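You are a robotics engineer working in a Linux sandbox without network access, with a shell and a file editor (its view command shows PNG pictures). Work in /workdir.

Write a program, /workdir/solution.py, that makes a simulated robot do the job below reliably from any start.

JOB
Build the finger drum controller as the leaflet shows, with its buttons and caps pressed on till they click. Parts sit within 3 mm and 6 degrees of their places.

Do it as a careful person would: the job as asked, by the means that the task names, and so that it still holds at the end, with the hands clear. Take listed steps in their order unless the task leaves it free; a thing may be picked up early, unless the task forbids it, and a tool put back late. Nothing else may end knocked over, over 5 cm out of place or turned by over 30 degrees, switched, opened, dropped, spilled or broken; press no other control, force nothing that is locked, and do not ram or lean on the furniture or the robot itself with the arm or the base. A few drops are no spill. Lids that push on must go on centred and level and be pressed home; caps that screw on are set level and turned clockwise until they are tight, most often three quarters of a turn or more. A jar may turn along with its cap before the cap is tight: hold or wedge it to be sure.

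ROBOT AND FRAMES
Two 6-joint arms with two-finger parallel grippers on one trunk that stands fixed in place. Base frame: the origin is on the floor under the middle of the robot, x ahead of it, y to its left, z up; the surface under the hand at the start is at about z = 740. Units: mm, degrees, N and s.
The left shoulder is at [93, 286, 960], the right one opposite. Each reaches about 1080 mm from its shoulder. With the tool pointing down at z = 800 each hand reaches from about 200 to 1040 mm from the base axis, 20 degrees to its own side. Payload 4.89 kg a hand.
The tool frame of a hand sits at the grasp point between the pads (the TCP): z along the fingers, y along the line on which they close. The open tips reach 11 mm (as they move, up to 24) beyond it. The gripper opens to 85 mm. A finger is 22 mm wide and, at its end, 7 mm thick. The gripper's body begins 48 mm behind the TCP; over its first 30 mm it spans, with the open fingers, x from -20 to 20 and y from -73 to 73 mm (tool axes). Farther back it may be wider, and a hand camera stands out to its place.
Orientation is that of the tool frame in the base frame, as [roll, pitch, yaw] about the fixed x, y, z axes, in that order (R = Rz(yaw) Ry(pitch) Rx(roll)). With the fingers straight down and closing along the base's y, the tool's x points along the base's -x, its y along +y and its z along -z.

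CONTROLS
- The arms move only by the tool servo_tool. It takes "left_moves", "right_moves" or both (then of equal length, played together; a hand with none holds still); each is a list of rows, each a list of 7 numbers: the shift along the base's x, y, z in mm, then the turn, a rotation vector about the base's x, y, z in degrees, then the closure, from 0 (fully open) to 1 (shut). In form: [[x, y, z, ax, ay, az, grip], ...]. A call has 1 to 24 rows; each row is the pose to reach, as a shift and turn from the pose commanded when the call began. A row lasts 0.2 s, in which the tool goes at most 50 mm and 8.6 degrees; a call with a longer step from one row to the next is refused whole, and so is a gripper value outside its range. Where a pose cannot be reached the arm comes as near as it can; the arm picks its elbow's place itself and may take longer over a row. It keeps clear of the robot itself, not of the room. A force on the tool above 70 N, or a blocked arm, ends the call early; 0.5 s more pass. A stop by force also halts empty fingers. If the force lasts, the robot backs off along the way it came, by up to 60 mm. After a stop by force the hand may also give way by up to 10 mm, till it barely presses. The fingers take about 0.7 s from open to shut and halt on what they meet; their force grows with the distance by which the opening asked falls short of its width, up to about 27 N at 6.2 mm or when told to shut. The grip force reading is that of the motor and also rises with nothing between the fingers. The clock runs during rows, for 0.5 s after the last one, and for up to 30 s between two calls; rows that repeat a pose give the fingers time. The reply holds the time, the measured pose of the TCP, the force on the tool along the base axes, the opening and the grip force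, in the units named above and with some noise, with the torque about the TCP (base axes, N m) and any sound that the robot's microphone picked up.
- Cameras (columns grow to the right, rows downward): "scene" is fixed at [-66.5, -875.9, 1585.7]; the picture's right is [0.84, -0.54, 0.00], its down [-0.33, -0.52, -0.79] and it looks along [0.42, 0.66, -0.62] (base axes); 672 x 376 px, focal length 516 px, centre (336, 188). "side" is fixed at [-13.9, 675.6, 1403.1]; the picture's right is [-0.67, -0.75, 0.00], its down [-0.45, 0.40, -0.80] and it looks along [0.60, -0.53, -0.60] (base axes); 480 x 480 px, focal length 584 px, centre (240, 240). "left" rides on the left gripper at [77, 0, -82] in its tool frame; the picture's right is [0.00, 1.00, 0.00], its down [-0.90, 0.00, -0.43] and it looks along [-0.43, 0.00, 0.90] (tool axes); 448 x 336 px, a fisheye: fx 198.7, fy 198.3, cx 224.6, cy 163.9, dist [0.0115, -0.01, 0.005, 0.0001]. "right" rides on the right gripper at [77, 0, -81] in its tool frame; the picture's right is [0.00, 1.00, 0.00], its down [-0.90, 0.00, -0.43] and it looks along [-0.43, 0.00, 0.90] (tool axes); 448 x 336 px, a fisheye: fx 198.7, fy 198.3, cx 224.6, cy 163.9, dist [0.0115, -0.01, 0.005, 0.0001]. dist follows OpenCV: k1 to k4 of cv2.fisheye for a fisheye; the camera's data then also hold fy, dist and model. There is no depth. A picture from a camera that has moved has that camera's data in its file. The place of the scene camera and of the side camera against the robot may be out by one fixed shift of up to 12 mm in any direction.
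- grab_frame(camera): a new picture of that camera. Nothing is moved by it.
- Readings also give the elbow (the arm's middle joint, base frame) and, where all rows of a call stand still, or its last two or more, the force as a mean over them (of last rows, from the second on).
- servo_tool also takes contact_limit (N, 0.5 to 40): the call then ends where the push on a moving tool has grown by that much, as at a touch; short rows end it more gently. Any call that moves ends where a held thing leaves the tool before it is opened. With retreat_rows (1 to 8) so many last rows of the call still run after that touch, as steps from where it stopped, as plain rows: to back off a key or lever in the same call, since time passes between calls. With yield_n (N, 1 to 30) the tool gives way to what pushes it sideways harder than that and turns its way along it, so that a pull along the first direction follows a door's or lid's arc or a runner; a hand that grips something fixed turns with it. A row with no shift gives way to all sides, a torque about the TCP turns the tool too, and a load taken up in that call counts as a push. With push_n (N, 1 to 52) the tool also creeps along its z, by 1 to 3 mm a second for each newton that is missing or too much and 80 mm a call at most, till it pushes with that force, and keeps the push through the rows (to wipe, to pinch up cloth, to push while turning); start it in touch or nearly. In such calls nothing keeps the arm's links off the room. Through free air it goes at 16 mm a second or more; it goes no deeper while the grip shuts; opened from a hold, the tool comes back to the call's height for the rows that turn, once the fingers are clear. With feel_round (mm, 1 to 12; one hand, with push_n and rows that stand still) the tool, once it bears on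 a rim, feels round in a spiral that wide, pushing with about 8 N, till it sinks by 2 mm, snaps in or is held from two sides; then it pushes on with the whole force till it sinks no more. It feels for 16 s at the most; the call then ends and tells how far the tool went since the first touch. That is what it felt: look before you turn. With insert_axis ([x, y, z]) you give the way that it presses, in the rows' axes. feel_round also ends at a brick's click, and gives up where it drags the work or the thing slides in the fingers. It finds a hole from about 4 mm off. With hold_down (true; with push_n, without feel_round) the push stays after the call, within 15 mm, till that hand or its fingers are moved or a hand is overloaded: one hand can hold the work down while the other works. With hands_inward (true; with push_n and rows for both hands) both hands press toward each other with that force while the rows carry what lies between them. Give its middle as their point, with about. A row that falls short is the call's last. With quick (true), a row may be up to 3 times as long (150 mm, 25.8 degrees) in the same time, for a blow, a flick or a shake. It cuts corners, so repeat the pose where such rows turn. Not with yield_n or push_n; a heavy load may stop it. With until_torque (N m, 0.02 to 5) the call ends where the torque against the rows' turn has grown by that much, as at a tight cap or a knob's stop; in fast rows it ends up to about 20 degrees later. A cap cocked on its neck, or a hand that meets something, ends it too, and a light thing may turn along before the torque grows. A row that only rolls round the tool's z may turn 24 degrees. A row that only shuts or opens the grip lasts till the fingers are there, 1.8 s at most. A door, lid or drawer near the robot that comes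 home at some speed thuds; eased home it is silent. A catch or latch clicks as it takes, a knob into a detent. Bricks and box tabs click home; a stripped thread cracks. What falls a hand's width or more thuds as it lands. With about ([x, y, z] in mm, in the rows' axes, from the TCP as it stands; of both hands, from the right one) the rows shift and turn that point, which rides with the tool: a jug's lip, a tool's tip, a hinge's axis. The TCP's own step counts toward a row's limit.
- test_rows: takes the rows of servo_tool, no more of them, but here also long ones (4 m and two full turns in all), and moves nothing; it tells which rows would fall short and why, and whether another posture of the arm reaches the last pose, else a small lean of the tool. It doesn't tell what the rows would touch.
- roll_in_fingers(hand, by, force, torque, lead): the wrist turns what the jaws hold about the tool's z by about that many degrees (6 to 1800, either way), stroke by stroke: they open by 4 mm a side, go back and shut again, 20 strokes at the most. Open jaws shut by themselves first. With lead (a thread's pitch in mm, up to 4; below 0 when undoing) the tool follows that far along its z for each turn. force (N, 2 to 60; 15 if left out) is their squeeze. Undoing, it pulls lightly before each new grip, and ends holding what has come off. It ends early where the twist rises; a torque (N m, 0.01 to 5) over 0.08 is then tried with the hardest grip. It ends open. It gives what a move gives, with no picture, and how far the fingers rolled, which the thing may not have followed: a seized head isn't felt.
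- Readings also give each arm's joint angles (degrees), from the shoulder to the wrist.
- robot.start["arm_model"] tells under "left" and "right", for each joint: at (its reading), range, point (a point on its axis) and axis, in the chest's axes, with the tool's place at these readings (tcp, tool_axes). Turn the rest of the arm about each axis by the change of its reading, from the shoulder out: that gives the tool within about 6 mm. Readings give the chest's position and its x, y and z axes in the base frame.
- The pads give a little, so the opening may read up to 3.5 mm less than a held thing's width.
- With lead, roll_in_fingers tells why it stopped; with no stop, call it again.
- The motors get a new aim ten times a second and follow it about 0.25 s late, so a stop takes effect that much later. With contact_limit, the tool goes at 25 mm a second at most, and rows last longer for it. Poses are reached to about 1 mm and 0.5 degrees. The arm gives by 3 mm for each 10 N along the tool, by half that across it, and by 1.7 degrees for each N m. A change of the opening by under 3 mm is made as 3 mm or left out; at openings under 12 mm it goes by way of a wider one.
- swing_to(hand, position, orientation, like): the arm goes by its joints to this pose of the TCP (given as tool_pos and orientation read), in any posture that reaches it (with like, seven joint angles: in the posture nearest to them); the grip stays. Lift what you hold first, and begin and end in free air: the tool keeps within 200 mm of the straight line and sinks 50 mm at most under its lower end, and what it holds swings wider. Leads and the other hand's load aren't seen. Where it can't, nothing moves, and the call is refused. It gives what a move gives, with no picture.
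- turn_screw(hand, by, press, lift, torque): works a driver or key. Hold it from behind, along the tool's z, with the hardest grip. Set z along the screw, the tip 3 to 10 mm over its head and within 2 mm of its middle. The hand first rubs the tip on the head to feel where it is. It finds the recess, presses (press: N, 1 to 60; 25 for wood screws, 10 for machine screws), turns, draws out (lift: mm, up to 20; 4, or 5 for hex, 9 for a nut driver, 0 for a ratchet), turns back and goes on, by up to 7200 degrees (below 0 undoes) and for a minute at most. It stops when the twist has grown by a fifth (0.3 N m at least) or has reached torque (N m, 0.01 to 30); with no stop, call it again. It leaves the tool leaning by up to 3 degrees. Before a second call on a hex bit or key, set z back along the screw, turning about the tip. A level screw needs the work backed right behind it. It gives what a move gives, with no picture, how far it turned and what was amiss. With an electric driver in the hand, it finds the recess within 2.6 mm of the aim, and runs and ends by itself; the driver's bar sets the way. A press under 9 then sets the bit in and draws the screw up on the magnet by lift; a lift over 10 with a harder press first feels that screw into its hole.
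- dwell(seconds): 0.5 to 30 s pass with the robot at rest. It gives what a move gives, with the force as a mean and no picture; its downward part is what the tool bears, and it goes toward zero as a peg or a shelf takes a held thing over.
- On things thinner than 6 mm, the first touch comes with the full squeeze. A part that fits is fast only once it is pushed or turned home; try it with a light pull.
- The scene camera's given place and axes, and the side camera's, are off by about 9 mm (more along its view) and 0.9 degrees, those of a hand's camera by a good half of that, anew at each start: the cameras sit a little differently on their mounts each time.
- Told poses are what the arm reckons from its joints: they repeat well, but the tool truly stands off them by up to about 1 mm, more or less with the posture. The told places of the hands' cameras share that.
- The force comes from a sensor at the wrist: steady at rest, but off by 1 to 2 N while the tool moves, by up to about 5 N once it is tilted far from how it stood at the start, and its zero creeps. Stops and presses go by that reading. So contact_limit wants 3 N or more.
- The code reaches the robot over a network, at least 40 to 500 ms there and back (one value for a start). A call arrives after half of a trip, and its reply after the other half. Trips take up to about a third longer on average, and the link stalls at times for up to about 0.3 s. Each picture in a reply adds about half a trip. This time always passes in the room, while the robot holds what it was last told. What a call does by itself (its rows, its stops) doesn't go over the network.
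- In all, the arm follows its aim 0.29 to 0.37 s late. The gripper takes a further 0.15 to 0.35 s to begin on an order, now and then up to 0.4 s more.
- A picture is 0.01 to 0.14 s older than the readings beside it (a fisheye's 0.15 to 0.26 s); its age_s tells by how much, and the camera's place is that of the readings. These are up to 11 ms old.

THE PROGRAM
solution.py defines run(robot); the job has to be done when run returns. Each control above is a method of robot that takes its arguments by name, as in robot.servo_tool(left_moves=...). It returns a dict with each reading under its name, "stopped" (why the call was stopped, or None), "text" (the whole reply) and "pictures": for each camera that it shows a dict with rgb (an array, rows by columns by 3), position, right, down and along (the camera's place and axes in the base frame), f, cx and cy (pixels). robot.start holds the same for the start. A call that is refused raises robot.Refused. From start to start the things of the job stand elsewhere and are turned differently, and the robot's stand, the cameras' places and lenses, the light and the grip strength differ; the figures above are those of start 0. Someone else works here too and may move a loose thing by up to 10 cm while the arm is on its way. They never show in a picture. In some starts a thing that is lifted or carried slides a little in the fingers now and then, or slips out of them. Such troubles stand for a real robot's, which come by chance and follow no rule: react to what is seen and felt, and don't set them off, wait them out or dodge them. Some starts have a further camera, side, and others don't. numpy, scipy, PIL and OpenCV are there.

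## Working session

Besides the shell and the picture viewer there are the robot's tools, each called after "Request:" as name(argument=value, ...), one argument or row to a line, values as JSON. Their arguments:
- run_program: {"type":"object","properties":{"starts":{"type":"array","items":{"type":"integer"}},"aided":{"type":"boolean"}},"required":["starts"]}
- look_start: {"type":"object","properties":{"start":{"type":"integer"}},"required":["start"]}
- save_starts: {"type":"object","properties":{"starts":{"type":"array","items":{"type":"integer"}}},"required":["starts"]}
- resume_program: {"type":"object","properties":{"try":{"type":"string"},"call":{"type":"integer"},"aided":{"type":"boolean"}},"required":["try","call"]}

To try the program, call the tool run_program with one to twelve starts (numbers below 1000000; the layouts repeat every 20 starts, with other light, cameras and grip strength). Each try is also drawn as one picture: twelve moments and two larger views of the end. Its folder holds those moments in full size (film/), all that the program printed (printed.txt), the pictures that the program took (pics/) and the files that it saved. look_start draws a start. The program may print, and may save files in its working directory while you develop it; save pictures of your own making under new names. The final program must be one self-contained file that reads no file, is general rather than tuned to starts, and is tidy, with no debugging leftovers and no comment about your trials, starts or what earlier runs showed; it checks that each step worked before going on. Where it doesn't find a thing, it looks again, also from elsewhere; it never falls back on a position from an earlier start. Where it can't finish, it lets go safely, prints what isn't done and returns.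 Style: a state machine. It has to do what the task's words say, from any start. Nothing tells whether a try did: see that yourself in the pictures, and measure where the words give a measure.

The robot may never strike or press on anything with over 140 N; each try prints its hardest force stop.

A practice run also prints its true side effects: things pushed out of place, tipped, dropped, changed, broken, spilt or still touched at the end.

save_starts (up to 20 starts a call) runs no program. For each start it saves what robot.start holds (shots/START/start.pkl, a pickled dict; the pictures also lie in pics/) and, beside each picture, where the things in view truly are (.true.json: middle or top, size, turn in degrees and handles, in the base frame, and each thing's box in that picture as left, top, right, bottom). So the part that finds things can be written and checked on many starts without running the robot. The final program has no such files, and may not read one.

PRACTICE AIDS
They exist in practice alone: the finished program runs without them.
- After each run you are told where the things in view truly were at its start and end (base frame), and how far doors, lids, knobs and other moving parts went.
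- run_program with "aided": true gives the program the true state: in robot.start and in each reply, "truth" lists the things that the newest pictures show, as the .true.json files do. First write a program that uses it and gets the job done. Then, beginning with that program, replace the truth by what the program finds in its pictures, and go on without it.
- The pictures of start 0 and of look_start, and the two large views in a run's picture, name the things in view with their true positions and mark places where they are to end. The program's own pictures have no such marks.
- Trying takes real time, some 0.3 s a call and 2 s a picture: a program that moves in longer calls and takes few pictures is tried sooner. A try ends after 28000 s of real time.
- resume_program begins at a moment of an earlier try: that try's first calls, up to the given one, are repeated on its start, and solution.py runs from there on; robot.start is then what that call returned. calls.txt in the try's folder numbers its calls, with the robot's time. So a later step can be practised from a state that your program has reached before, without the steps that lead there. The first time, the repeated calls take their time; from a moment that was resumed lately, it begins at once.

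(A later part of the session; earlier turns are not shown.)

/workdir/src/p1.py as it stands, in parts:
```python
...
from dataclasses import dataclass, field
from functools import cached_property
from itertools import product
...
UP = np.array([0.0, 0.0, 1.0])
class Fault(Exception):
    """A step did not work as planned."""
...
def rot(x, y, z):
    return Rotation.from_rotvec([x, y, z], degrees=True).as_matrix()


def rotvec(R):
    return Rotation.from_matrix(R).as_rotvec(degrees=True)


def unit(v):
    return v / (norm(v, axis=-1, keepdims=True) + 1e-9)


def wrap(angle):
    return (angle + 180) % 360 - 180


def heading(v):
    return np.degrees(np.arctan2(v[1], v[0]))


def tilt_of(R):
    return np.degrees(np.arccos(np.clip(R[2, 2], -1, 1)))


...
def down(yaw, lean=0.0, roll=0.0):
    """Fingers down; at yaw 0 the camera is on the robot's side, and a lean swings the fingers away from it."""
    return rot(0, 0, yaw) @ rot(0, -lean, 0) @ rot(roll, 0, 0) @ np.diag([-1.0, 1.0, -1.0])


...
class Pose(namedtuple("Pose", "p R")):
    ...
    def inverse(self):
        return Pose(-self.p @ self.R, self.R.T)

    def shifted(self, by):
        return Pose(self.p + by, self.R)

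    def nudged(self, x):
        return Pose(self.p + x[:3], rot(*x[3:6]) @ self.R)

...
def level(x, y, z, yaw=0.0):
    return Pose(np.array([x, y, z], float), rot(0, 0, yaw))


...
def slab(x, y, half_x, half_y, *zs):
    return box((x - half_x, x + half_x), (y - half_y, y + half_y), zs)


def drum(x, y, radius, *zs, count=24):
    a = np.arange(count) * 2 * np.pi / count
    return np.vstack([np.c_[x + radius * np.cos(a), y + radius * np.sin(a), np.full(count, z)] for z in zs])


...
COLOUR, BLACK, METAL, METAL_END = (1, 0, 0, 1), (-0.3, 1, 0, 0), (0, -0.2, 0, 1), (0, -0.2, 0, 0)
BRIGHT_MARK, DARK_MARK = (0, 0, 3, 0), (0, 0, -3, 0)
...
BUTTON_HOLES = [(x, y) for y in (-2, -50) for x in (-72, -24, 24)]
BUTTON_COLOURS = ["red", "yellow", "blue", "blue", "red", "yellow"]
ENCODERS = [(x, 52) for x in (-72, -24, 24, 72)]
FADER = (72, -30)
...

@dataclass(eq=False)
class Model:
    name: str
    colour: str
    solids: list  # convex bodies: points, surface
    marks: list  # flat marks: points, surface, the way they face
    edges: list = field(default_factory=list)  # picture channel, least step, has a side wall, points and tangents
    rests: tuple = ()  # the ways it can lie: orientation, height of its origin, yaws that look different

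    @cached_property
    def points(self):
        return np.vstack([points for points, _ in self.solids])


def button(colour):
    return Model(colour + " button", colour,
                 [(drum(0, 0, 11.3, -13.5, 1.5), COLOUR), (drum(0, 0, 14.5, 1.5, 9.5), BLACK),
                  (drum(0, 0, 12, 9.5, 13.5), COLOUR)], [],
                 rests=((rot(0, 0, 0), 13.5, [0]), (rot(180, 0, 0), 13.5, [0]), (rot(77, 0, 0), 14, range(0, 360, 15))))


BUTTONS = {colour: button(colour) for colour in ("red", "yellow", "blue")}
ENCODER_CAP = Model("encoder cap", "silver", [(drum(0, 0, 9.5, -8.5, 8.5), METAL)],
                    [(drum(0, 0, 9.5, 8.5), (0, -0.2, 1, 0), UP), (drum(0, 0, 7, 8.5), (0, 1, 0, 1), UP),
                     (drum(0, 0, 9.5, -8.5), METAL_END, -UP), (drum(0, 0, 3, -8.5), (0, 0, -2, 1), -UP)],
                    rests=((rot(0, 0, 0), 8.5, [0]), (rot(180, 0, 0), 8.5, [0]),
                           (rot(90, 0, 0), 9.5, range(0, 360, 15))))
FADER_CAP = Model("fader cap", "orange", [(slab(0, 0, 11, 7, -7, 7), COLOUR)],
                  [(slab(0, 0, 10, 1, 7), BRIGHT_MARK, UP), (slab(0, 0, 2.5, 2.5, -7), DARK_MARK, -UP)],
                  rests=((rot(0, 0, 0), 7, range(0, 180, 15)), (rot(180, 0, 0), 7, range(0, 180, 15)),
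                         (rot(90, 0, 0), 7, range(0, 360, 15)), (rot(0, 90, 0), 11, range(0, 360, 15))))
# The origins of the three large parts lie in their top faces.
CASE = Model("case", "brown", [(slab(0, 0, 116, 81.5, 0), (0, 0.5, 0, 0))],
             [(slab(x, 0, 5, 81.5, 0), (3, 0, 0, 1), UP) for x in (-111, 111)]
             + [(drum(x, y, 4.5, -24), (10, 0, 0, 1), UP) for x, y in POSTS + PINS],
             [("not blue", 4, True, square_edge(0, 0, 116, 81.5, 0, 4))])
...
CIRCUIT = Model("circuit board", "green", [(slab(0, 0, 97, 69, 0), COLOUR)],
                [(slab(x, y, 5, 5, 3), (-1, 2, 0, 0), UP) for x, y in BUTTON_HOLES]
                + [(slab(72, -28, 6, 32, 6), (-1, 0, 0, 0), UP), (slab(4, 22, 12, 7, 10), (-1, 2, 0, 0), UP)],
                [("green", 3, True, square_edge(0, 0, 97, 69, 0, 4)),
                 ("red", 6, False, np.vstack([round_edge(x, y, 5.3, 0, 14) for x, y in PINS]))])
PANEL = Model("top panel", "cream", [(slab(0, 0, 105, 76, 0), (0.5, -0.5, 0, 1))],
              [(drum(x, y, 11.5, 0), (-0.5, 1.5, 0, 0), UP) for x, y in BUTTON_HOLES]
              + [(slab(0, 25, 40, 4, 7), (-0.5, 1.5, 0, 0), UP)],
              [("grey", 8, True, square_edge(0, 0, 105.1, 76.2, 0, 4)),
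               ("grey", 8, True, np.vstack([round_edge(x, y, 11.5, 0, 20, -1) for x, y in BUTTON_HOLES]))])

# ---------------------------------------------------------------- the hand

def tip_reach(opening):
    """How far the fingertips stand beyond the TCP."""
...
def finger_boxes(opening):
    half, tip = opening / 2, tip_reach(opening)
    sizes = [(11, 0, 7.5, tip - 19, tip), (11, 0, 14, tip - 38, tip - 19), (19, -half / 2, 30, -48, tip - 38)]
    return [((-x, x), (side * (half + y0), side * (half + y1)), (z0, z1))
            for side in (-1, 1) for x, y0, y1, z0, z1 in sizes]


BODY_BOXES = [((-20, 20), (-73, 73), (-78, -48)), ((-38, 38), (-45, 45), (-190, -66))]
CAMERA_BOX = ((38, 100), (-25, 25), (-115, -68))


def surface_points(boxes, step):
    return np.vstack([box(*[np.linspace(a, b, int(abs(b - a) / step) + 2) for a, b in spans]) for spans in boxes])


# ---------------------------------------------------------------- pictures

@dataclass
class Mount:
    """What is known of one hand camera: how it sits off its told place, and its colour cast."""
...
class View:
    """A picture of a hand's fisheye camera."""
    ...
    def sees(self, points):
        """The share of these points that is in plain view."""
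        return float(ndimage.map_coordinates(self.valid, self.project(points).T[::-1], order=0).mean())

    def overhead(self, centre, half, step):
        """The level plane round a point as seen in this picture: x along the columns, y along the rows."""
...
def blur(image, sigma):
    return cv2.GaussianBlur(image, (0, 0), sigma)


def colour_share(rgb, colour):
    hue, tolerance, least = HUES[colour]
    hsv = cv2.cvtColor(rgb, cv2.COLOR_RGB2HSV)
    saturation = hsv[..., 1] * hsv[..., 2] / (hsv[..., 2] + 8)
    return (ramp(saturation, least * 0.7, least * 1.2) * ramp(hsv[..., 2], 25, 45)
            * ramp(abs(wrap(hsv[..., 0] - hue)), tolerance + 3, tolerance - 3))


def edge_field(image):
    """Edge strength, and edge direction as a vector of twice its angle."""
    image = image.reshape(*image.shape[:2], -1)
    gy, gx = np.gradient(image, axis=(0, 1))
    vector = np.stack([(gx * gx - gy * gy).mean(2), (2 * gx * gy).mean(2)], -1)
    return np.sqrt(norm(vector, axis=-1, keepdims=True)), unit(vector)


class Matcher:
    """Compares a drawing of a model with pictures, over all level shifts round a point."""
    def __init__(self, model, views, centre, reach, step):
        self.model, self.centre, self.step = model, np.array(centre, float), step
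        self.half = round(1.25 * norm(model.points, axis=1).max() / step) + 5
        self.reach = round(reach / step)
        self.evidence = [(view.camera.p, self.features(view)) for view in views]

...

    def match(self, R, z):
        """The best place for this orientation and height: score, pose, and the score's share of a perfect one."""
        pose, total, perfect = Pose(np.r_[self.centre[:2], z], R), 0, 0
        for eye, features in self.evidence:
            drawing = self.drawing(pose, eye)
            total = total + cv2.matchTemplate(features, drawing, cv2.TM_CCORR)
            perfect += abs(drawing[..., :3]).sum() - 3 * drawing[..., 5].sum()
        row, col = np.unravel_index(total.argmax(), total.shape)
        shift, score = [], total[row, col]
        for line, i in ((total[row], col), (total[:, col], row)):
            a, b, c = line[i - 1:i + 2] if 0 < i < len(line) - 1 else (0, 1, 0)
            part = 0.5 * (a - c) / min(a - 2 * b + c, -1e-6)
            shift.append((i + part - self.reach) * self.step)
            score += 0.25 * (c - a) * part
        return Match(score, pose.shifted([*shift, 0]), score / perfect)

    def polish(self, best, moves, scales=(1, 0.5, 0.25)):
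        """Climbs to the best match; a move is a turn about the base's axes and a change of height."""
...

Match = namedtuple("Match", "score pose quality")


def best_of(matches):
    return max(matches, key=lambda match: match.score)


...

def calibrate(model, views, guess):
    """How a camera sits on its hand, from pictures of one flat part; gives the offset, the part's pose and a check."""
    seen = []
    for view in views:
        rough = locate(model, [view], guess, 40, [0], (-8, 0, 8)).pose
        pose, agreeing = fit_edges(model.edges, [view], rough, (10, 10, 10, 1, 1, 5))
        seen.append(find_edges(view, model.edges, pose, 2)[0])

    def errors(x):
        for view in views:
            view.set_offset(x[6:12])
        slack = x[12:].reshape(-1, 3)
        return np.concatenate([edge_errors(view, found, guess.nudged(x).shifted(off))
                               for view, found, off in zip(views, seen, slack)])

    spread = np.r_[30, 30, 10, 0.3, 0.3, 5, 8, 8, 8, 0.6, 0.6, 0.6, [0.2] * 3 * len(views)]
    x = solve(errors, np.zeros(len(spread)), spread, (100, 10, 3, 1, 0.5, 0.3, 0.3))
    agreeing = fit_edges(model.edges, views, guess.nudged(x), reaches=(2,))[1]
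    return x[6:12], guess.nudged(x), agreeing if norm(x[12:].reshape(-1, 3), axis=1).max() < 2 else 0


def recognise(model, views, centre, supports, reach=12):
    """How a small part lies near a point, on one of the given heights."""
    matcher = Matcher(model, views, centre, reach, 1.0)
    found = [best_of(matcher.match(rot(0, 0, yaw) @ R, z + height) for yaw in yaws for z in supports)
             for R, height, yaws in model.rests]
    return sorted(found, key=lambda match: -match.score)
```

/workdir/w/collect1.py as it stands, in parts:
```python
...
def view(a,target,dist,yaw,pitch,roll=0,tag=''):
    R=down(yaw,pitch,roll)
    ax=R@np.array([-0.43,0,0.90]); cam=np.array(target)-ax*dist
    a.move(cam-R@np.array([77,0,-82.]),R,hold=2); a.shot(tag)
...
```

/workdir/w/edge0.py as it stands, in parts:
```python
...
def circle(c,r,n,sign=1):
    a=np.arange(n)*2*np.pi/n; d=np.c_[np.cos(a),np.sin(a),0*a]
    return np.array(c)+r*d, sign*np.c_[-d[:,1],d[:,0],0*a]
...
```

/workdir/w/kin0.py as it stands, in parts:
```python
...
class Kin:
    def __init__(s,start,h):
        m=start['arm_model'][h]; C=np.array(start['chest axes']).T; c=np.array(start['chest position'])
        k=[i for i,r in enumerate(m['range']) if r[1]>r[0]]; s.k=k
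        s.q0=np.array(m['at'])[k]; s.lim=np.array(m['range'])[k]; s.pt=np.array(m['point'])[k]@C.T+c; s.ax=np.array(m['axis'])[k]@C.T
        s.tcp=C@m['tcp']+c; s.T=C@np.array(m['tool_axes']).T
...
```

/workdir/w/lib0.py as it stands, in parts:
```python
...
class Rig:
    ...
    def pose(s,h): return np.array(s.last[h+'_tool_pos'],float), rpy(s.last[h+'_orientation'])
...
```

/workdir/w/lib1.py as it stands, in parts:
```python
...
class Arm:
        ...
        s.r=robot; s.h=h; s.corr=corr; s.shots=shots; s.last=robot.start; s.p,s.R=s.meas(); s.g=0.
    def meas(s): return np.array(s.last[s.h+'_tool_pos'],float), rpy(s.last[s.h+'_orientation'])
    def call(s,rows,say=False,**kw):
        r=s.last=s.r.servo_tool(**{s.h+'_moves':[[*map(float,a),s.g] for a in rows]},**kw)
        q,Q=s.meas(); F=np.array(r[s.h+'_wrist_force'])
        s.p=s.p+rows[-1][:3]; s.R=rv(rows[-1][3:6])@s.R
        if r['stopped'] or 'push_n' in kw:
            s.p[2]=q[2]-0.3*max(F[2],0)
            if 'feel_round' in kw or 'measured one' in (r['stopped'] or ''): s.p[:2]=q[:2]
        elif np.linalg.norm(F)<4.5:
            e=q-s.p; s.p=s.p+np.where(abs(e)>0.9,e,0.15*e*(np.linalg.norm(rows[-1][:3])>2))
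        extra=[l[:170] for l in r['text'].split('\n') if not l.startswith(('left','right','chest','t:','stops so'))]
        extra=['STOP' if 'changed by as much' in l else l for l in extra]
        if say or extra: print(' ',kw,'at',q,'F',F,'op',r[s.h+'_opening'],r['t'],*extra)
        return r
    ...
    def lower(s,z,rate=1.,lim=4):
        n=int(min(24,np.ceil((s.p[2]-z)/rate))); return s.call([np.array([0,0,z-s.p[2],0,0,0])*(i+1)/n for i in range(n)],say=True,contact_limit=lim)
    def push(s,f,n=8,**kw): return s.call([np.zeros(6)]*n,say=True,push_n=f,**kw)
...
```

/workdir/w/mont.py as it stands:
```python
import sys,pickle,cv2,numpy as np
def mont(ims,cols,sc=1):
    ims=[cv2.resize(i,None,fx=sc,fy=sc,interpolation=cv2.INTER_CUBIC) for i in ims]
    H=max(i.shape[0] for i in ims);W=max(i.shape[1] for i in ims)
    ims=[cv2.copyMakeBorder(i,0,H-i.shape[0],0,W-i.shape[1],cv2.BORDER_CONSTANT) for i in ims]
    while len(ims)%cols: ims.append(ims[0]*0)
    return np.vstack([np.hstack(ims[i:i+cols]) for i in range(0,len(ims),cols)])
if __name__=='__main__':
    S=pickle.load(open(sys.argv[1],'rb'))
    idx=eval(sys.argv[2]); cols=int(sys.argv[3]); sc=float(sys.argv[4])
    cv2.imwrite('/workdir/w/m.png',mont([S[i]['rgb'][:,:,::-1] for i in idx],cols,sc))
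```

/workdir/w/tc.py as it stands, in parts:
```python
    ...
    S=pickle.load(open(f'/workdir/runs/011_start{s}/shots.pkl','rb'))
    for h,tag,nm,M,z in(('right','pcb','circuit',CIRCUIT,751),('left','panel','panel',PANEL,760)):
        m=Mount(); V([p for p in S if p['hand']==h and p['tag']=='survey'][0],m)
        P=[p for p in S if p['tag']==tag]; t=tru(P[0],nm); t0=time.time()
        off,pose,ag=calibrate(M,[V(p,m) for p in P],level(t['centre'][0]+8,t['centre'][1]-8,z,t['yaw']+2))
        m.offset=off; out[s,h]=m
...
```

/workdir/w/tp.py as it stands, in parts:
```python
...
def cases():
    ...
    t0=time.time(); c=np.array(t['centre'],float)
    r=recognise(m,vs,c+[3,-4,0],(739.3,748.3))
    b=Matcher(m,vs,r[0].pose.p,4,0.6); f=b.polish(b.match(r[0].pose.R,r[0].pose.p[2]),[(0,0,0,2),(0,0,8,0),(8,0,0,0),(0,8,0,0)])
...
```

View /workdir/w/m.png

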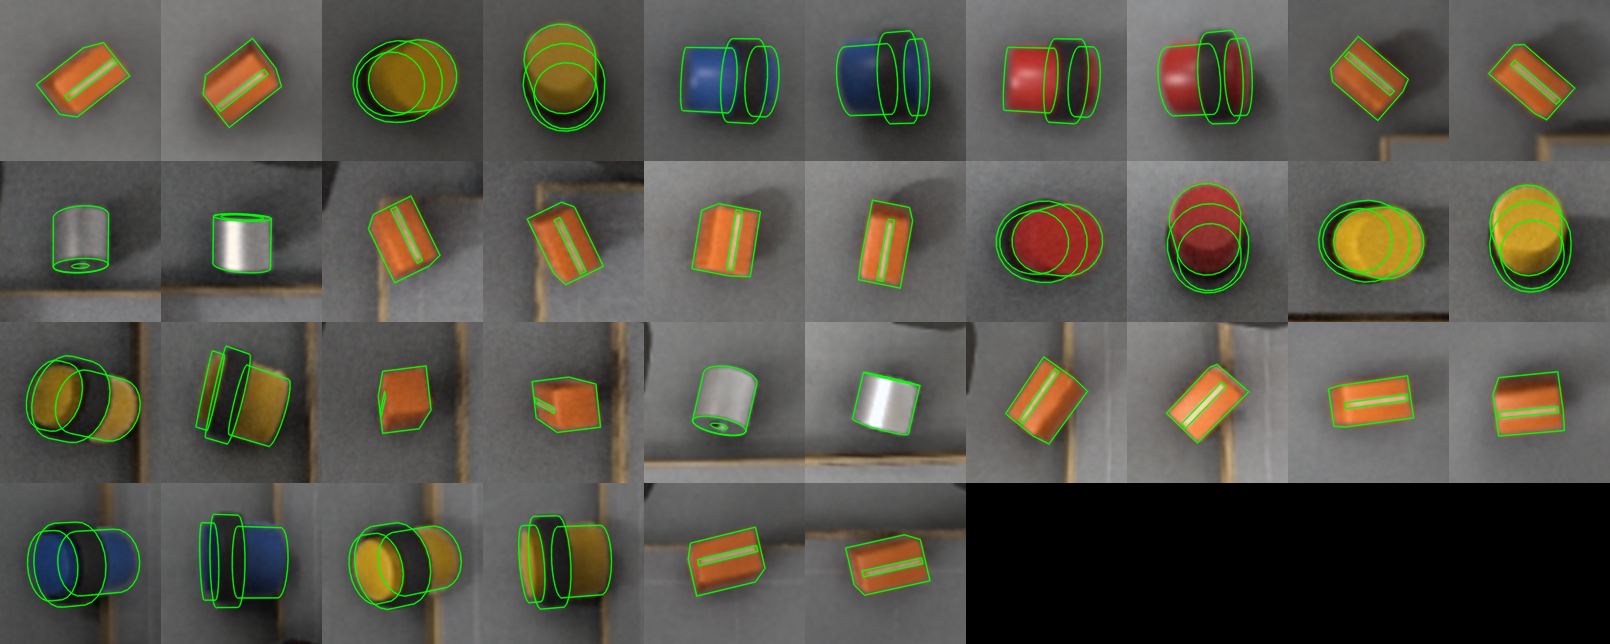

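```bash
cd /workdir; python3 - <<'E'
s=open('src/p1.py').read()
s=s.replace('''def calibrate(model, views, guess):
    """How a camera sits on its hand, from pictures of one flat part; gives the offset, the part's pose and a check."""''','''def calibrate(model, views, guess, height_spread):
    """How a camera sits on its hand, from pictures of one flat part; gives the offset, the part's pose and a check."""''').replace("np.r_[30, 30, 10, 0.3","np.r_[30, 30, height_spread, 0.3")
open('src/p1.py','w').write(s)
s=open('w/tc.py').read()
s=s.replace("t['yaw']+2))","t['yaw']+2),0.05)").replace("CIRCUIT,751","CIRCUIT,750.6")
open('w/tc.py','w').write(s)
E
cd w; python3 tc.py | cut -c1-150 | awk 'NR%4<2'; sed -i 's/(739.3,748.3)/(740,749)/' tp.py
cat > td.py <<'E'
from tp import *
import p1
C=list(cases())
def mk(kind,x,m):
    if kind=='b': return Model('b',m.colour,[(drum(0,0,x[0],-13.5,x[1]),COLOUR),(drum(0,0,x[2],x[1],x[3]),BLACK),(drum(0,0,x[4],x[3],x[5]),COLOUR)],[],rests=m.rests)
    if kind=='f': return Model('f',m.colour,[(np.vstack([slab(0,0,x[0],x[1],-7),slab(0,0,x[2],x[3],x[4])]),COLOUR)],[(slab(0,0,x[5],1,x[4]),BRIGHT_MARK,UP),m.marks[1]],rests=m.rests)
    if kind=='c': return Model('c',m.colour,[(drum(0,0,x[0],-8.5,x[1]),METAL)],[(drum(0,0,x[0],x[1]),(0,-0.2,1,0),UP),(drum(0,0,x[2],x[1]),(0,1,0,1),UP)]+m.marks[2:],rests=m.rests)
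for kind,key,x in(('b','button',[11.3,1.5,14.5,9.5,12,13.5]),('f','fader',[11,7,11,7,7,10]),('c','encoder',[9.5,8.5,7])):
    L=[]
    for s,t,m,vs in C:
        if key in m.name and (t['tilt']>5 or s in(21,47,90,138)):
            r=recognise(m,vs,np.array(t['centre'],float),(t['foot_top_z'][0],))[0]
            if r.quality<0.4 or t['tilt']==30: continue
            b=Matcher(m,vs,r.pose.p,3,0.6); f=b.polish(b.match(r.pose.R,r.pose.p[2]),[(0,0,8,0)]); L.append((m,b,f.pose))
    def sc(x):
        tot=0
        for m,b,p in L: b.model=mk(kind,x,m); tot+=b.match(p.R,p.p[2]).score
        return tot
    x=np.array(x,float); best=sc(x); print(kind,len(L),best)
    for st in(0.6,0.6,0.3,0.3,0.15):
        for i in range(len(x)):
            for d in(st,-st):
                y=x.copy(); y[i]+=d; v=sc(y)
                if v>best: best,x=v,y; break
    print(kind,x,best)
ims=[]
for s,t,m,vs in C:
    if (s==155 and m.colour=='red') or (s==113 and m is ENCODER_CAP): ims+=[v.rgb.clip(0,255).astype(np.uint8)[:,:,::-1] for v in vs]; print(t)
S=pickle.load(open('/workdir/runs/011_start113/shots.pkl','rb')); ims+=[p['rgb'][:,:,::-1] for p in S if p['tag']=='case' and p['hand']=='left']
cv2.imwrite('m.png',mont(ims,4,0.9))
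E
python3 td.py
```

```text
21 r [ 4.79  1.39  8.77 -0.11  0.24  0.41] [ -0.27   0.16 750.59] -0.42 ag 0.93 | case q0.70 [  0.67   0.32 782.72] -0.73 tilt 0.07 ag 0.84 5.7s
47 l [ 2.21 -0.67  2.    0.34  0.02  0.81] [  0.46  -0.64 759.99] -0.24 ag 0.99 | case q0.61 [  1.75  -1.28 784.26] -0.63 tilt 1.05 ag 0.73 7.6s
69 r [-4.09  2.7  -0.45  0.12 -0.4  -0.05] [ -0.1    0.65 750.6 ] 0.17 ag 0.95 | case q0.66 [ -0.43   0.95 782.8 ] 0.23 tilt 0.40 ag 0.79 7.4s
90 l [ 0.38 -1.65  4.63  0.11  0.39  0.29] [ -0.01  -0.14 759.98] -0.13 ag 0.97 | case q0.62 [ -0.39  -0.38 782.43] -0.18 tilt 0.40 ag 0.88 5.1s
113 r [ 4.88  0.09 14.86  0.06  0.37  0.68] [ -0.02  -0.   750.59] -0.39 ag 0.95 | case q0.69 [  0.48   0.13 782.19] -0.45 tilt 0.20 ag 0.88 4.8s
138 l [ 2.01 -3.3  -4.05  0.21 -0.04  0.17] [  0.36   0.19 759.98] -0.48 ag 1.00 | case q0.59 [  0.7    0.14 782.78] -0.51 tilt 0.24 ag 0.86 6.0s
155 r [ 6.22  2.02 -0.14 -0.38  0.14  0.55] [  0.29   0.51 750.59] -0.27 ag 0.91 | case q0.65 [  0.57   0.65 782.51] -0.36 tilt 0.19 ag 0.73 5.3s
179 l [ 5.71 -0.4  -1.11 -0.08  0.17  0.33] [  0.9   -0.39 759.98] -0.10 ag 0.98 | case q0.58 [  0.72  -0.22 783.21] -0.14 tilt 0.43 ag 0.76 7.4s
b 11 87758.71
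b [11.3   1.35 14.05  9.35 10.95 12.15] 99392.86
f 4 22384.258
f [10.25  6.55 10.85  6.7   7.    9.4 ] 23207.605
c 9 34727.297
c [9.65 8.35 6.85] 35084.156
{'name': 'silver encoder cap', 'centre': [480.0, -10.0, 748.0], 'size': [19.0, 19.0, 17.0], 'yaw': 54.0, 'tilt': 0, 'foot_top_z': [740.0, 757.0]}
{'name': 'silver encoder cap', 'centre': [607.0, -33.0, 757.0], 'size': [19.0, 19.0, 17.0], 'yaw': 14.0, 'tilt': 0, 'foot_top_z': [749.0, 766.0]}
{'name': 'red arcade button', 'centre': [584.0, 84.0, 762.0], 'size': [29.0, 29.0, 27.0], 'yaw': 180.0, 'tilt': 0, 'foot_top_z': [749.0, 776.0]}
```

View /workdir/w/m.png

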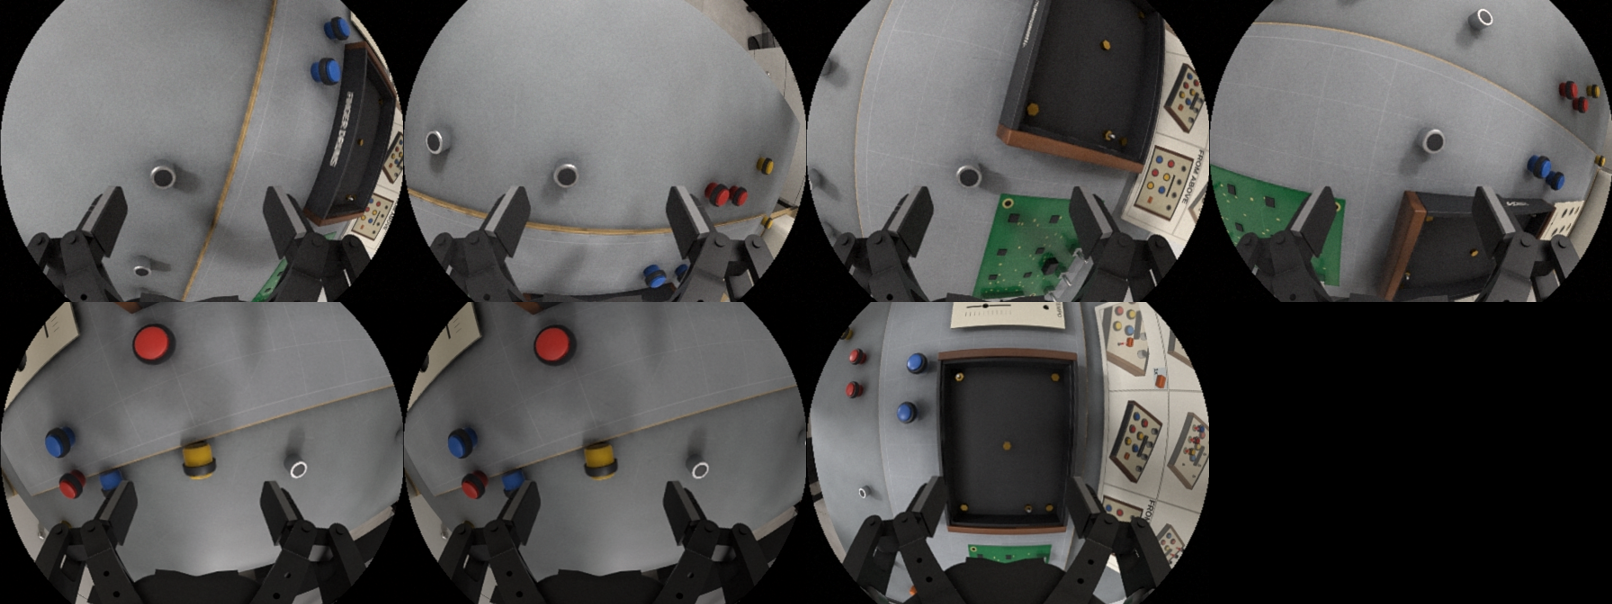

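```bash
cd /workdir; python3 - <<'E'
s=open('src/p1.py').read()
s=s.replace('''[(drum(0, 0, 11.3, -13.5, 1.5), COLOUR), (drum(0, 0, 14.5, 1.5, 9.5), BLACK),
                  (drum(0, 0, 12, 9.5, 13.5), COLOUR)], [],''','''[(drum(0, 0, 11.3, -13.5, 1.4), COLOUR), (drum(0, 0, 14.3, 1.4, 9.4), BLACK),
                  (np.vstack([drum(0, 0, 11, 9.4, 12), drum(0, 0, 3, 13.5)]), COLOUR)], [], fit=BUTTON_FIT,''')
s=s.replace('''    rests: tuple = ()  # the ways it can lie: orientation, height of its origin, yaws that look different
''','''    rests: tuple = ()  # the ways it can lie: orientation, height of its origin, yaws that look different
    fit: Fit = None
''')
s=s.replace('''@dataclass(eq=False)
class Model:''','''# A small part: half its height, the place on its axis for the pads, its widths along Y and X, and how high over the
# panel its middle is when it first meets its place and when it is home.
Fit = namedtuple("Fit", "top grip widths entry home")
BUTTON_FIT = Fit(13.5, 5.5, (29, 29), 13.5, -1.2)


@dataclass(eq=False)
class Model:''')
s=s.replace('''                           (rot(90, 0, 0), 9.5, range(0, 360, 15))))''','''                           (rot(90, 0, 0), 9.5, range(0, 360, 15))),
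                    fit=Fit(8.5, 2, (19, 19), 20.5, 9.7))''')
s=s.replace('''(rot(0, 90, 0), 11, range(0, 360, 15))))''','''(rot(0, 90, 0), 11, range(0, 360, 15))),
                  fit=Fit(7, 1.5, (14, 22), 18, 9))''')
s=s.replace('[(slab(0, 0, 11, 7, -7, 7), COLOUR)]','[(slab(0, 0, 10.8, 6.8, -7, 7), COLOUR)]').replace("slab(0, 0, 10, 1, 7)","slab(0, 0, 9.5, 1, 7)")
s=s.replace('''

# ---------------------------------------------------------------- the hand''','''BOARD = Model("project board", "brown", [(slab(0, 0, 390, 155, -9, 0), (3, 0, 0, 1))],
              [(slab(0, 0, 388.5, 153.5, 0), (0, 0, 0, 0), UP)])
SMALL_PARTS = [*BUTTONS.values(), FADER_CAP, ENCODER_CAP]

# A flat part: its origin's height over the project board as it is laid out and over the case's rim when it is in,
# the place for the fingertips on its grip, the grip's width, and a bare spot that may be touched.
Sheet = namedtuple("Sheet", "laid_out home grip width bare")
SHEETS = {CIRCUIT: Sheet(1.7, -22.3, (4, 22, 2), 14, (0, -26, 0)), PANEL: Sheet(11, -2, (0, 25, 2), 8, (48, -26, 0))}
CASE_HEIGHT, BOARD_HEIGHT, NOMINAL_TABLE = 34, 9, 740

Step = namedtuple("Step", "model place")
STEPS = ([Step(CIRCUIT, (0, 0)), Step(PANEL, (0, 0))]
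         + [Step(BUTTONS[colour], hole) for colour, hole in zip(BUTTON_COLOURS, BUTTON_HOLES)]
         + [Step(ENCODER_CAP, shaft) for shaft in ENCODERS] + [Step(FADER_CAP, FADER)])


# ---------------------------------------------------------------- the hand''')
s=s.replace("from functools import cached_property","from enum import Enum, auto\nfrom functools import cached_property, lru_cache")
s=s.replace('''

# ---------------------------------------------------------------- pictures''','''

@lru_cache(maxsize=None)
def hand_points(opening):
    fingers = finger_boxes(opening)
    return np.vstack([surface_points(fingers[::3], 6), surface_points(fingers, 14),
                      surface_points(BODY_BOXES + [CAMERA_BOX], 22)])


# ---------------------------------------------------------------- pictures''')
s=s.replace('''    def match(self, R, z):''','''    def match(self, R, z):''')
s=s.replace("self.half = round(1.25 * norm(model.points, axis=1).max() / step) + 5","radius = norm(model.points, axis=1).max()\n        self.half = round((radius + min(0.3 * radius, 15)) / step) + 5")
open('src/p1.py','w').write(s)
E
cat > src/p2.py <<'E'


# ---------------------------------------------------------------- what stands on the table

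@dataclass(eq=False)
class Part:
    model: Model
    pose: Pose

    @property
    def upright(self):
        return tilt_of(self.pose.R) < 1


class Relief:
    """The height of whatever stands at each place, on a grid of 1 mm."""
    CORNER, SIZE = np.array([-200, -1000]), (1500, 2100)

    def __init__(self, ground):
        self.heights = np.full(self.SIZE, ground, np.float32)

    def add(self, points, margin=2):
        cells = np.round(points[:, :2] - self.CORNER).astype(np.int32)
        low, high = np.maximum(cells.min(0) - margin, 0), cells.max(0) + margin + 1
        window = self.heights[low[0]:high[0], low[1]:high[1]]
        if window.size:
            mask = np.zeros(window.shape, np.uint8)
            outline = cv2.convexHull(np.ascontiguousarray((cells - low)[:, ::-1], np.int32))
            cv2.fillConvexPoly(mask, outline, 1)
            cv2.polylines(mask, [outline], True, 1, 2 * margin - 1)
            np.maximum(window, mask * np.float32(points[:, 2].max()), out=window)

    def at(self, points):
        cells = np.clip(np.round(points[..., :2] - self.CORNER).astype(int), 0, np.array(self.SIZE) - 1)
        return self.heights[cells[..., 0], cells[..., 1]]

    def clearance(self, points):
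        return float((points[:, 2] - self.at(points)).min())


class Bench:
    """Where things are, as last seen."""

    def __init__(self):
        self.board_z = NOMINAL_TABLE + BOARD_HEIGHT
        self.board = self.rails = None
        self.large = {}  # model: pose
        self.loose, self.mounted = [], []

    def relief(self, without=None):
        table = self.board_z - BOARD_HEIGHT
        relief = Relief(table)
        if self.board:
            relief.add(self.board(BOARD.points))
            # Tall things stand beside the table, and the leaflet leans back behind the board.
            for side in (-1, 1):
                relief.add(self.board(slab(side * 780, 130, 295, 280, 85)))
            for rise in range(0, 200, 20):
                relief.add(self.board(slab(0, 470 + rise, 480, 300, 1.9 * rise + 25)))
        if self.rails:
            relief.add(self.rails(slab(0, 0, 110, 90, -3)))
        for model, pose in self.large.items():
            if model is CASE and PANEL in self.inside:
                for wall in [slab(x, 0, 5, 81.5, 0) for x in (-111, 111)] + [slab(0, y, 116, 2.5, 0) for y in (-79, 79)]:
                    relief.add(pose(wall))
            elif model is not without:
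                relief.add(pose(model.points))
            if model is PANEL and model is not without:
                relief.add(pose(slab(0, 25, 40, 4, 14)))
            if model is CIRCUIT and model is not without:
                for x, y in ENCODERS + [FADER]:
                    relief.add(pose(drum(x, y, 3, 32.5)), 1)
        for part in self.loose + self.mounted:
            if part is not without:
                relief.add(part.pose(part.model.points))
        return relief

    @property
    def inside(self):
        """The flat parts that lie within the case."""
        return [model for model in SHEETS if model in self.large and self.covers(CASE, self.large[model].p, -60)]

    def covers(self, model, points, margin):
        pose = self.board if model is BOARD else self.large.get(model)
        if pose is None:
            return np.zeros(np.shape(points)[:-1], bool)
        return (abs(pose.inverse()(points)[..., :2]) < model.points[:, :2].max(0) + margin).all(-1)

    def supports(self, point):
        """The heights that a small part near this point may stand on."""
        if self.covers(CASE, point, 0) and PANEL in self.inside:
            return [self.large[PANEL].p[2]]
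        return ([self.board_z] * bool(self.covers(BOARD, point, 12))
                + [self.board_z - BOARD_HEIGHT] * (not self.covers(BOARD, point, -12)))

    def sightings(self, view, centre, radius, on_panel):
        """Places in a picture where a small part may be."""
        step = 1.5
        centre = np.r_[centre[:2], (self.large[PANEL].p[2] if on_panel else self.board_z - 4) + 12]
        rgb, valid = view.overhead(centre, radius + 20, step)
        ticks = (np.arange(len(rgb)) - len(rgb) // 2) * step
        points = centre + np.stack([*np.meshgrid(ticks, ticks), np.zeros(valid.shape)], -1)
        local = self.board.inverse()(points)
        sight = view.camera.p - points
        usable = ((valid > 0.9) & (abs(local[..., 0]) < 470) & (local[..., 1] > -400) & (local[..., 1] < 185)
                  & (norm(sight[..., :2], axis=-1) < 1.1 * sight[..., 2]))
        if on_panel:
            usable &= self.covers(CASE, points, 0)
        else:
            for model, pose in self.large.items():
                for rise in (0, max(pose.p[2] - centre[2], 0)):
                    usable &= ~self.covers(model, points + sight * rise / sight[..., 2:], 4)
        found, coloured = [], np.zeros(valid.shape, bool)
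        for model in SMALL_PARTS[:-1]:
            mask = ndimage.binary_opening((colour_share(rgb, model.colour) > 0.5) & usable, np.ones((4, 4)))
            coloured |= mask
            labels, count = ndimage.label(ndimage.binary_dilation(mask, iterations=4))
            for label in range(1, count + 1):
                blob = mask & (labels == label)
                if blob.sum() * step ** 2 > 70:
                    found.append((model, points[blob].mean(0)))
        grey = blur(rgb.mean(2), 1)
        strength = np.tanh(edge_field(np.log(grey + 10))[0][..., 0] / 0.05) ** 2
        ground = points - sight * 10 / sight[..., 2:]
        usable &= self.covers(BOARD, ground, -5) | ~self.covers(BOARD, ground, 7)
        usable &= ~ndimage.binary_dilation(coloured, iterations=7)
        busy = blur((strength * usable).astype(np.float32), 5)
        peaks = (busy == ndimage.maximum_filter(busy, 13)) & (busy > 0.12)
        found += [(ENCODER_CAP, point) for point in points[peaks]]
        return [(model, point) for model, point in found if norm((point - centre)[:2]) < radius]

    def scan(self, views, centre, radius, on_panel=False):
        """Renews the list of loose parts within a circle."""
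        def close_views(point):
            cube = point + slab(0, 0, 10, 10, 0)
            seeing = sorted((view for view in views if view.sees(cube) == 1), key=lambda v: norm(v.camera.p - point))
            return [view for view in seeing[:3] if norm(view.camera.p - point) < 1.5 * norm(seeing[0].camera.p - point)]

        guesses = [guess for view in views for guess in self.sightings(view, centre, radius, on_panel)]
        renewed = [part for part in self.loose if norm((part.pose.p - centre)[:2]) < radius
                   and bool(self.covers(CASE, part.pose.p, 0)) == on_panel and close_views(part.pose.p)]
        guesses = [(part.model, part.pose.p) for part in renewed] + guesses
        self.loose = [part for part in self.loose if part not in renewed]
        tried = []
        for model, point in sorted(guesses, key=lambda guess: guess[0] is ENCODER_CAP):
            seeing = close_views(point)
            if not seeing or self.taken(point, 14) or any(m is model and norm((p - point)[:2]) < 8 for m, p in tried):
                continue
            tried.append((model, point))
            match = recognise(model, seeing, point, self.supports(point))
            if match.quality > LEAST_QUALITY and not self.taken(match.pose.p, 14):
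                self.loose.append(Part(model, match.pose))

    def taken(self, point, radius):
        return any(norm((part.pose.p - point)[:2]) < radius for part in self.loose + self.mounted)


# ---------------------------------------------------------------- an arm

class Arm:
    GIVE = 0.3  # mm for each N along the tool

    def __init__(self, robot, side):
        self.robot, self.side, self.reading = robot, side, robot.start
        self.aim, self.closure, self.mount = self.tool, 0.0, Mount()
        self.load = None  # the held part, with its pose in the tool's frame
        self.clicks = 0
        model = robot.start["arm_model"][side]
        joints = np.array(model["point"])[[0, 1, 3, 4, 5, 6]]
        across = np.array(model["axis"][1])
        flat = joints - np.outer(joints @ across, across)
        self.base = joints[0] @ np.array(robot.start["chest axes"]) + robot.start["chest position"]
        self.span = norm(flat[2] - flat[1]) + norm(flat[3] - flat[2])
        self.wrist_link, self.hand_length = norm(joints[5] - joints[4]), norm(model["tcp"] - joints[5])
        self.offset, self.forearm_offset = (joints[5] - joints[0]) @ across, (joints[3] - joints[4]) @ across

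    @property
    def tool(self):
        angles = self.reading[self.side + "_orientation"]
        return Pose(np.array(self.reading[self.side + "_tool_pos"], float),
                    Rotation.from_euler("xyz", angles, degrees=True).as_matrix())

    @property
    def opening(self):
        return self.reading[self.side + "_opening"]

    @property
    def lift(self):
        return self.reading[self.side + "_wrist_force"][2]

    def posture(self, pose):
        """How far a pose is from the joints' ends, the yaw by the way the wrist gets there, and the wrist's joints."""
        wrist = pose.p - self.hand_length * pose.R[:, 2]
        out = wrist - self.base
        bearing = heading(out) - np.degrees(np.arcsin(np.clip(self.offset / norm(out[:2]), -1, 1)))
        across = rot(0, 0, bearing)[:, 1]
        ahead = np.cross(pose.R[:, 2], across)
        inner = wrist - self.wrist_link * unit(ahead)
        roll = np.degrees(np.arctan2(pose.R[:, 0] @ across * -1, pose.R[:, 1] @ across))
        slack = min(self.span - 8 - norm(inner - self.base), 2 * (166 - abs(roll)), 300 * (norm(ahead) - 0.35),
                    norm((inner - self.base)[:2]) - 200)
        return slack, bearing + roll, np.array([wrist, inner, inner + self.forearm_offset * across])

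    def slack(self, pose):
        return self.posture(pose)[0]

    def clearance(self, pose, relief, opening):
        """The least height of the hand and the wrist over what stands under them."""
        housing = np.vstack([drum(0, 0, 65, -30, count=8), drum(0, 0, 30, -65, count=6)])
        joints = (self.posture(pose)[2][:, None] + housing).reshape(-1, 3)
        return min(relief.clearance(pose(hand_points(round(opening)))), relief.clearance(joints) - 10)

    def play(self, poses, **options):
        """One call. Tells whether it ended at a touch."""
        rows = [[*map(float, pose.p - self.aim.p), *map(float, rotvec(pose.R @ self.aim.R.T)), self.closure]
                for pose in poses]
        lift, moved = self.lift, norm(poses[-1].p - self.aim.p)
        self.reading = self.robot.servo_tool(**{self.side + "_moves": rows}, **options)
        self.aim, stopped = poses[-1], self.reading["stopped"]
        self.clicks += any(word in line for line in self.reading["text"].splitlines() if "heard" in line
                           for word in ("snap", "click"))
        error = np.r_[self.tool.p - self.aim.p, rotvec(self.tool.R @ self.aim.R.T)]
        if "feel_round" in options:
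            self.aim = self.aim.shifted(error[:3] - UP * self.GIVE * max(self.lift - lift, 0))
        elif stopped and "contact_limit" in options and norm(error[:2]) < 3:
            self.aim = self.aim.shifted(UP * (error[2] - self.GIVE * max(self.lift - lift, 0)))
        elif stopped or any("out of reach" in key for key in self.reading):
            self.aim = self.tool
            raise Fault(f"the {self.side} arm's move ended early: {stopped or 'out of reach'}")
        elif len(poses) > 2 and poses[-1] is poses[-2] and moved > 5 and not options:
            self.aim = self.aim.nudged(error * (0.2 if norm(error) < 2 else 1))
        return bool(stopped)

    def line(self, start, end):
        """Poses along a straight way, with the turn going round the side that the wrist allows."""
        ends = []
        for pose in (start, end):
            yaw, pitch, roll = Rotation.from_matrix(pose.R @ down(0)).as_euler("ZYX", degrees=True)
            near = self.posture(pose)[1]
            ends.append(np.r_[pose.p, near + wrap(yaw - near), -pitch, roll])
        way = ends[1] - ends[0]
        count = int(max(norm(way[:3]) / (30 if self.load else 45), (norm(way[3:5]) + abs(way[5])) / 8)) + 1
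        return [Pose(x[:3], down(*x[3:])) for x in ends[0] + way * np.arange(1, count + 1)[:, None] / count]

    def follow(self, poses):
        poses = poses + poses[-1:] * 2
        while poses:
            count = len(poses) if len(poses) <= 22 else 18
            self.play(poses[:count])
            poses = poses[count:]

    def move(self, pose):
        self.follow(self.line(self.aim, pose))

    def rise(self, height):
        self.move(self.aim.shifted(UP * height))

    def route(self, start, end, relief, opening):
        """A way up, across and down that is within reach and clear of everything, or None."""
        for rise, back in product((0, 25, 50, 80, 120), (0, 70)):
            tops = [Pose(np.r_[pose.p[:2], max(pose.p[2], min(start.p[2], end.p[2]) + rise)], pose.R)
                    for pose in (start, end)]
            across = self.line(*tops)
            if back:
                middle = across[len(across) // 2]
                pull = back * unit((self.base - middle.p) * [1, 0, 0])
                corners = [tops[0], tops[0].shifted(pull), tops[1].shifted(pull), tops[1]]
                across = [pose for a, b in zip(corners, corners[1:]) for pose in self.line(a, b)]
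            checked = [tops[0]] + across
            checked += [Pose((a.p + b.p) / 2, a.R) for a, b in zip(checked, across)]
            carried = self.load.pose(outline_of(self.load.model)) if self.load else np.zeros((1, 3))
            if all(self.slack(pose) > -4 and self.clearance(pose, relief, opening) > 6
                   and relief.clearance(pose(carried)) > 6 for pose in checked):
                up = self.line(start, tops[0]) + [tops[0]] if tops[0].p[2] > start.p[2] else []
                return up + across + ([tops[1]] + self.line(tops[1], end) if tops[1].p[2] > end.p[2] else [])
        return None

    def travel(self, end, relief, opening=None):
        way = self.route(self.aim, end, relief, max(opening or 0, self.opening))
        if way is None:
            raise Fault(f"no clear way for the {self.side} arm")
        if opening is not None:
            self.closure = 1 - opening / 85
        self.follow(way)

    def lower(self, z, limit=4, rate=1.0):
        """Straight down till it touches, to z at the most. Tells whether it touched."""
        while self.aim.p[2] > z + 0.7:
            depth = min(self.aim.p[2] - z, 24 * rate)
            count = int(np.ceil(depth / rate - 1e-6))
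            if self.play([self.aim.shifted(-UP * depth * (i + 1) / count) for i in range(count)], contact_limit=limit):
                return True
        return False

    def feel_in(self, width, force):
        self.play([self.aim] * 8, push_n=force, feel_round=width, insert_axis=[0, 0, -1])

    def grip(self, opening):
        self.closure = 1 - opening / 85
        self.play([self.aim])

    def holds(self, width):
        return width - 4 < self.opening < width + 2.5

    def picture(self):
        picture = self.robot.grab_frame(camera=self.side)["pictures"][self.side]
        return View(picture, self.mount, self.tool, self.opening)

    def look(self, target, distance, relief, yaw=0, lean=0, roll=0):
        """A picture of a point, from as near to the asked side as the arm can get."""
        for more, turn in product((0, 10, 20, 30, 45), (1, 0.75, 0.5, 0)):
            home = heading(target - self.base)
            R = down(home + wrap(yaw - home) * turn, min(lean + more, 25), roll)
            for further in (0, 40, 80):
                pose = Pose(target - R @ (CAMERA_PLACE + CAMERA_AXIS * (distance + further)), R)
                if self.slack(pose) > 0 and self.route(self.aim, pose, relief, 85):
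                    self.travel(pose, relief, 85)
                    return self.picture()
        raise Fault(f"the {self.side} arm finds no place to look from")


@lru_cache(maxsize=None)
def outline_of(model):
    """Points of a carried part to test against what stands under it."""
    if model in SHEETS:
        return surface_points([[(-x, x) for x in model.points[:, :2].max(0)] + [(-3, -3)]], 12)
    return model.points
E
python3 - <<'E'
s=open('/workdir/src/p1.py').read()
s=s.replace('''CAMERA_BOX = ((38, 100), (-25, 25), (-115, -68))
''','''CAMERA_BOX = ((38, 100), (-25, 25), (-115, -68))
CAMERA_PLACE, CAMERA_AXIS = np.array([77.0, 0, -82]), np.array([-0.43, 0, 0.9])
''')
s=s.replace('''    found = [best_of(matcher.match(rot(0, 0, yaw) @ R, z + height) for yaw in yaws for z in supports)
             for R, height, yaws in model.rests]
    return sorted(found, key=lambda match: -match.score)
''','''    return best_of(matcher.match(rot(0, 0, yaw) @ R, z + height)
                   for R, height, yaws in model.rests for yaw in yaws for z in supports)
''')
s=s.replace('''Match = namedtuple("Match", "score pose quality")
''','''Match = namedtuple("Match", "score pose quality")
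LEAST_QUALITY = 0.3
''')
open('/workdir/src/p1.py','w').write(s)
E
cat > w/ts.py <<'E'
import sys,pickle,time
exec(open('/workdir/src/p1.py').read()+open('/workdir/src/p2.py').read())
sys.path.insert(0,'/workdir/w')
np.set_printoptions(suppress=True,linewidth=200,precision=1)
sys.path.insert(0,'/workdir/src')
M=pickle.load(open('/workdir/w/mounts.pkl','rb'))
def V(p,m): return View(p,m,Pose(*p['tool']),p['opening'])
_r=recognise
def recognise(*a,**k):
    m=_r(*a,**k); LOG.append((a[0].name[:3],m.pose.p.round(0),round(float(m.quality),2),int(tilt_of(m.pose.R)),len(a[1]))); return m
for s in (21,47,69,90,113,138,155,179):
    S=pickle.load(open(f'/workdir/runs/011_start{s}/shots.pkl','rb'))
    P=[p for p in S if p['tag']=='survey']; vs=[V(p,M[s,p['hand']]) for p in P]
    T={(t['name'],tuple(t['centre'])):t for p in P[:2]+S[:7] for t in p['truth']}
    T.update({(t['name'],tuple(t['centre'])):t for p in P[2:] for t in p['truth'] if 'arcade' in t['name']})
    g=lambda n:[t for t in T.values() if n in t['name']][0]
    B=Bench(); t0=time.time()
    for m,n,z in((CASE,'case',783),(CIRCUIT,'circuit',750.7),(PANEL,'panel',760)): B.large[m]=level(*g(n)['centre'][:2],z,g(n)['yaw'])
    b=g('project'); mt=Matcher(BOARD,vs,[b['centre'][0]+20,b['centre'][1]-20,749],60,3)
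    r=best_of(mt.match(rot(0,0,y),749) for y in range(-96,-83,2)); r=mt.polish(r,[(0,0,1,0)]); B.board=r.pose
    print(s,'board',r.pose.p[:2]-b['centre'][:2],'%.1f q%.2f %.1fs'%(r.pose.yaw-b['yaw'],r.quality,time.time()-t0),end=' ')
    LOG=[]; t0=time.time(); B.scan(vs,B.board([0,-110,0]),520); print('scan %.1fs'%(time.time()-t0),len(LOG),len(B.loose))
    tl=[t for t in T.values() if any(w in t['name'] for w in('arcade','encoder','fader'))]
    good=[]
    for l in LOG:
        t=min(tl,key=lambda t:norm(l[1][:2]-t['centre'][:2])); d=norm(l[1]-t['centre'])
        if d<4 and abs(l[3]-t['tilt'])<5 and l[2]>0.3: good.append(l[2])
        elif l[2]>0.18: print('    ',l,t['name'][:6],t['tilt'],'d%.0f'%d)
    print('    good',sorted(good))
E
python3 w/ts.py
```

```text
21 board [-0.6 -0.4] 0.3 q0.09 6.7s scan 29.3s 57 11
    good [0.34, 0.37, 0.38, 0.39, 0.42, 0.48, 0.49, 0.52, 0.52, 0.63, 0.72]
47 board [-0.6 -1.8] -0.2 q0.04 6.8s scan 28.2s 59 11
     ('enc', array([ 869., -259.,  758.]), 0.19, 89, 1) silver 0 d224
     ('enc', array([656., -66., 758.]), 0.2, 89, 2) silver 0 d16
    good [0.31, 0.32, 0.46, 0.55, 0.61, 0.63, 0.64, 0.64, 0.64, 0.64, 0.64, 0.67]
69 board [-1.1 -0.9] 0.3 q0.06 6.6s scan 32.2s 67 11
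     ('fad', array([ 503., -208.,  747.]), 0.76, 0, 1) orange 0 d10
     ('enc', array([782., -78., 758.]), 0.22, 89, 1) silver 0 d239
    good [0.38, 0.4, 0.53, 0.54, 0.56, 0.57, 0.58, 0.58, 0.61, 0.66]
90 board [-0.8 -0.4] 0.3 q0.07 6.3s scan 33.7s 73 11
     ('enc', array([473., 547., 750.]), 0.2, 89, 1) yellow 180 d42
     ('enc', array([520., 525., 750.]), 0.24, 89, 1) yellow 180 d27
    good [0.45, 0.52, 0.54, 0.55, 0.58, 0.62, 0.62, 0.64, 0.64, 0.71, 0.72]
113 board [-0.4 -0.5] 0.3 q0.06 6.6s scan 25.0s 51 10
     ('enc', array([641., -73., 758.]), 0.21, 0, 3) silver 0 d1
     ('enc', array([610., 116., 758.]), 0.22, 89, 2) blue a 0 d8
    good [0.41, 0.48, 0.55, 0.56, 0.6, 0.63, 0.63, 0.64, 0.66, 0.66, 0.74]
138 board [ 0.4 -0.6] -0.5 q0.06 6.6s scan 25.6s 52 11
     ('fad', array([ 591., -253.,  756.]), 0.57, 0, 1) orange 30 d5
     ('enc', array([637., 184., 758.]), 0.21, 180, 2) red ar 0 d6
     ('enc', array([702., -38., 758.]), 0.19, 89, 2) silver 0 d13
     ('enc', array([642., 236., 758.]), 0.26, 180, 2) red ar 0 d4
     ('enc', array([639., 191., 758.]), 0.2, 89, 2) red ar 0 d5
    good [0.37, 0.42, 0.47, 0.48, 0.49, 0.52, 0.62, 0.65, 0.68, 0.69]
155 board [-0.3 -1.3] 0.3 q0.06 7.7s scan 37.9s 67 11
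     ('enc', array([ 639., -194.,  758.]), 0.23, 89, 1) silver 0 d146
    good [0.41, 0.42, 0.44, 0.45, 0.49, 0.5, 0.56, 0.58, 0.59, 0.65, 0.68]
179 board [-1.3 -0.7] 0.3 q0.04 6.5s scan 26.0s 53 11
     ('fad', array([ 587., -310.,  747.]), 0.72, 0, 1) orange 0 d10
     ('enc', array([ 820., -124.,  758.]), 0.2, 89, 1) silver 0 d258
    good [0.4, 0.46, 0.47, 0.49, 0.58, 0.61, 0.61, 0.66, 0.67, 0.68]
```

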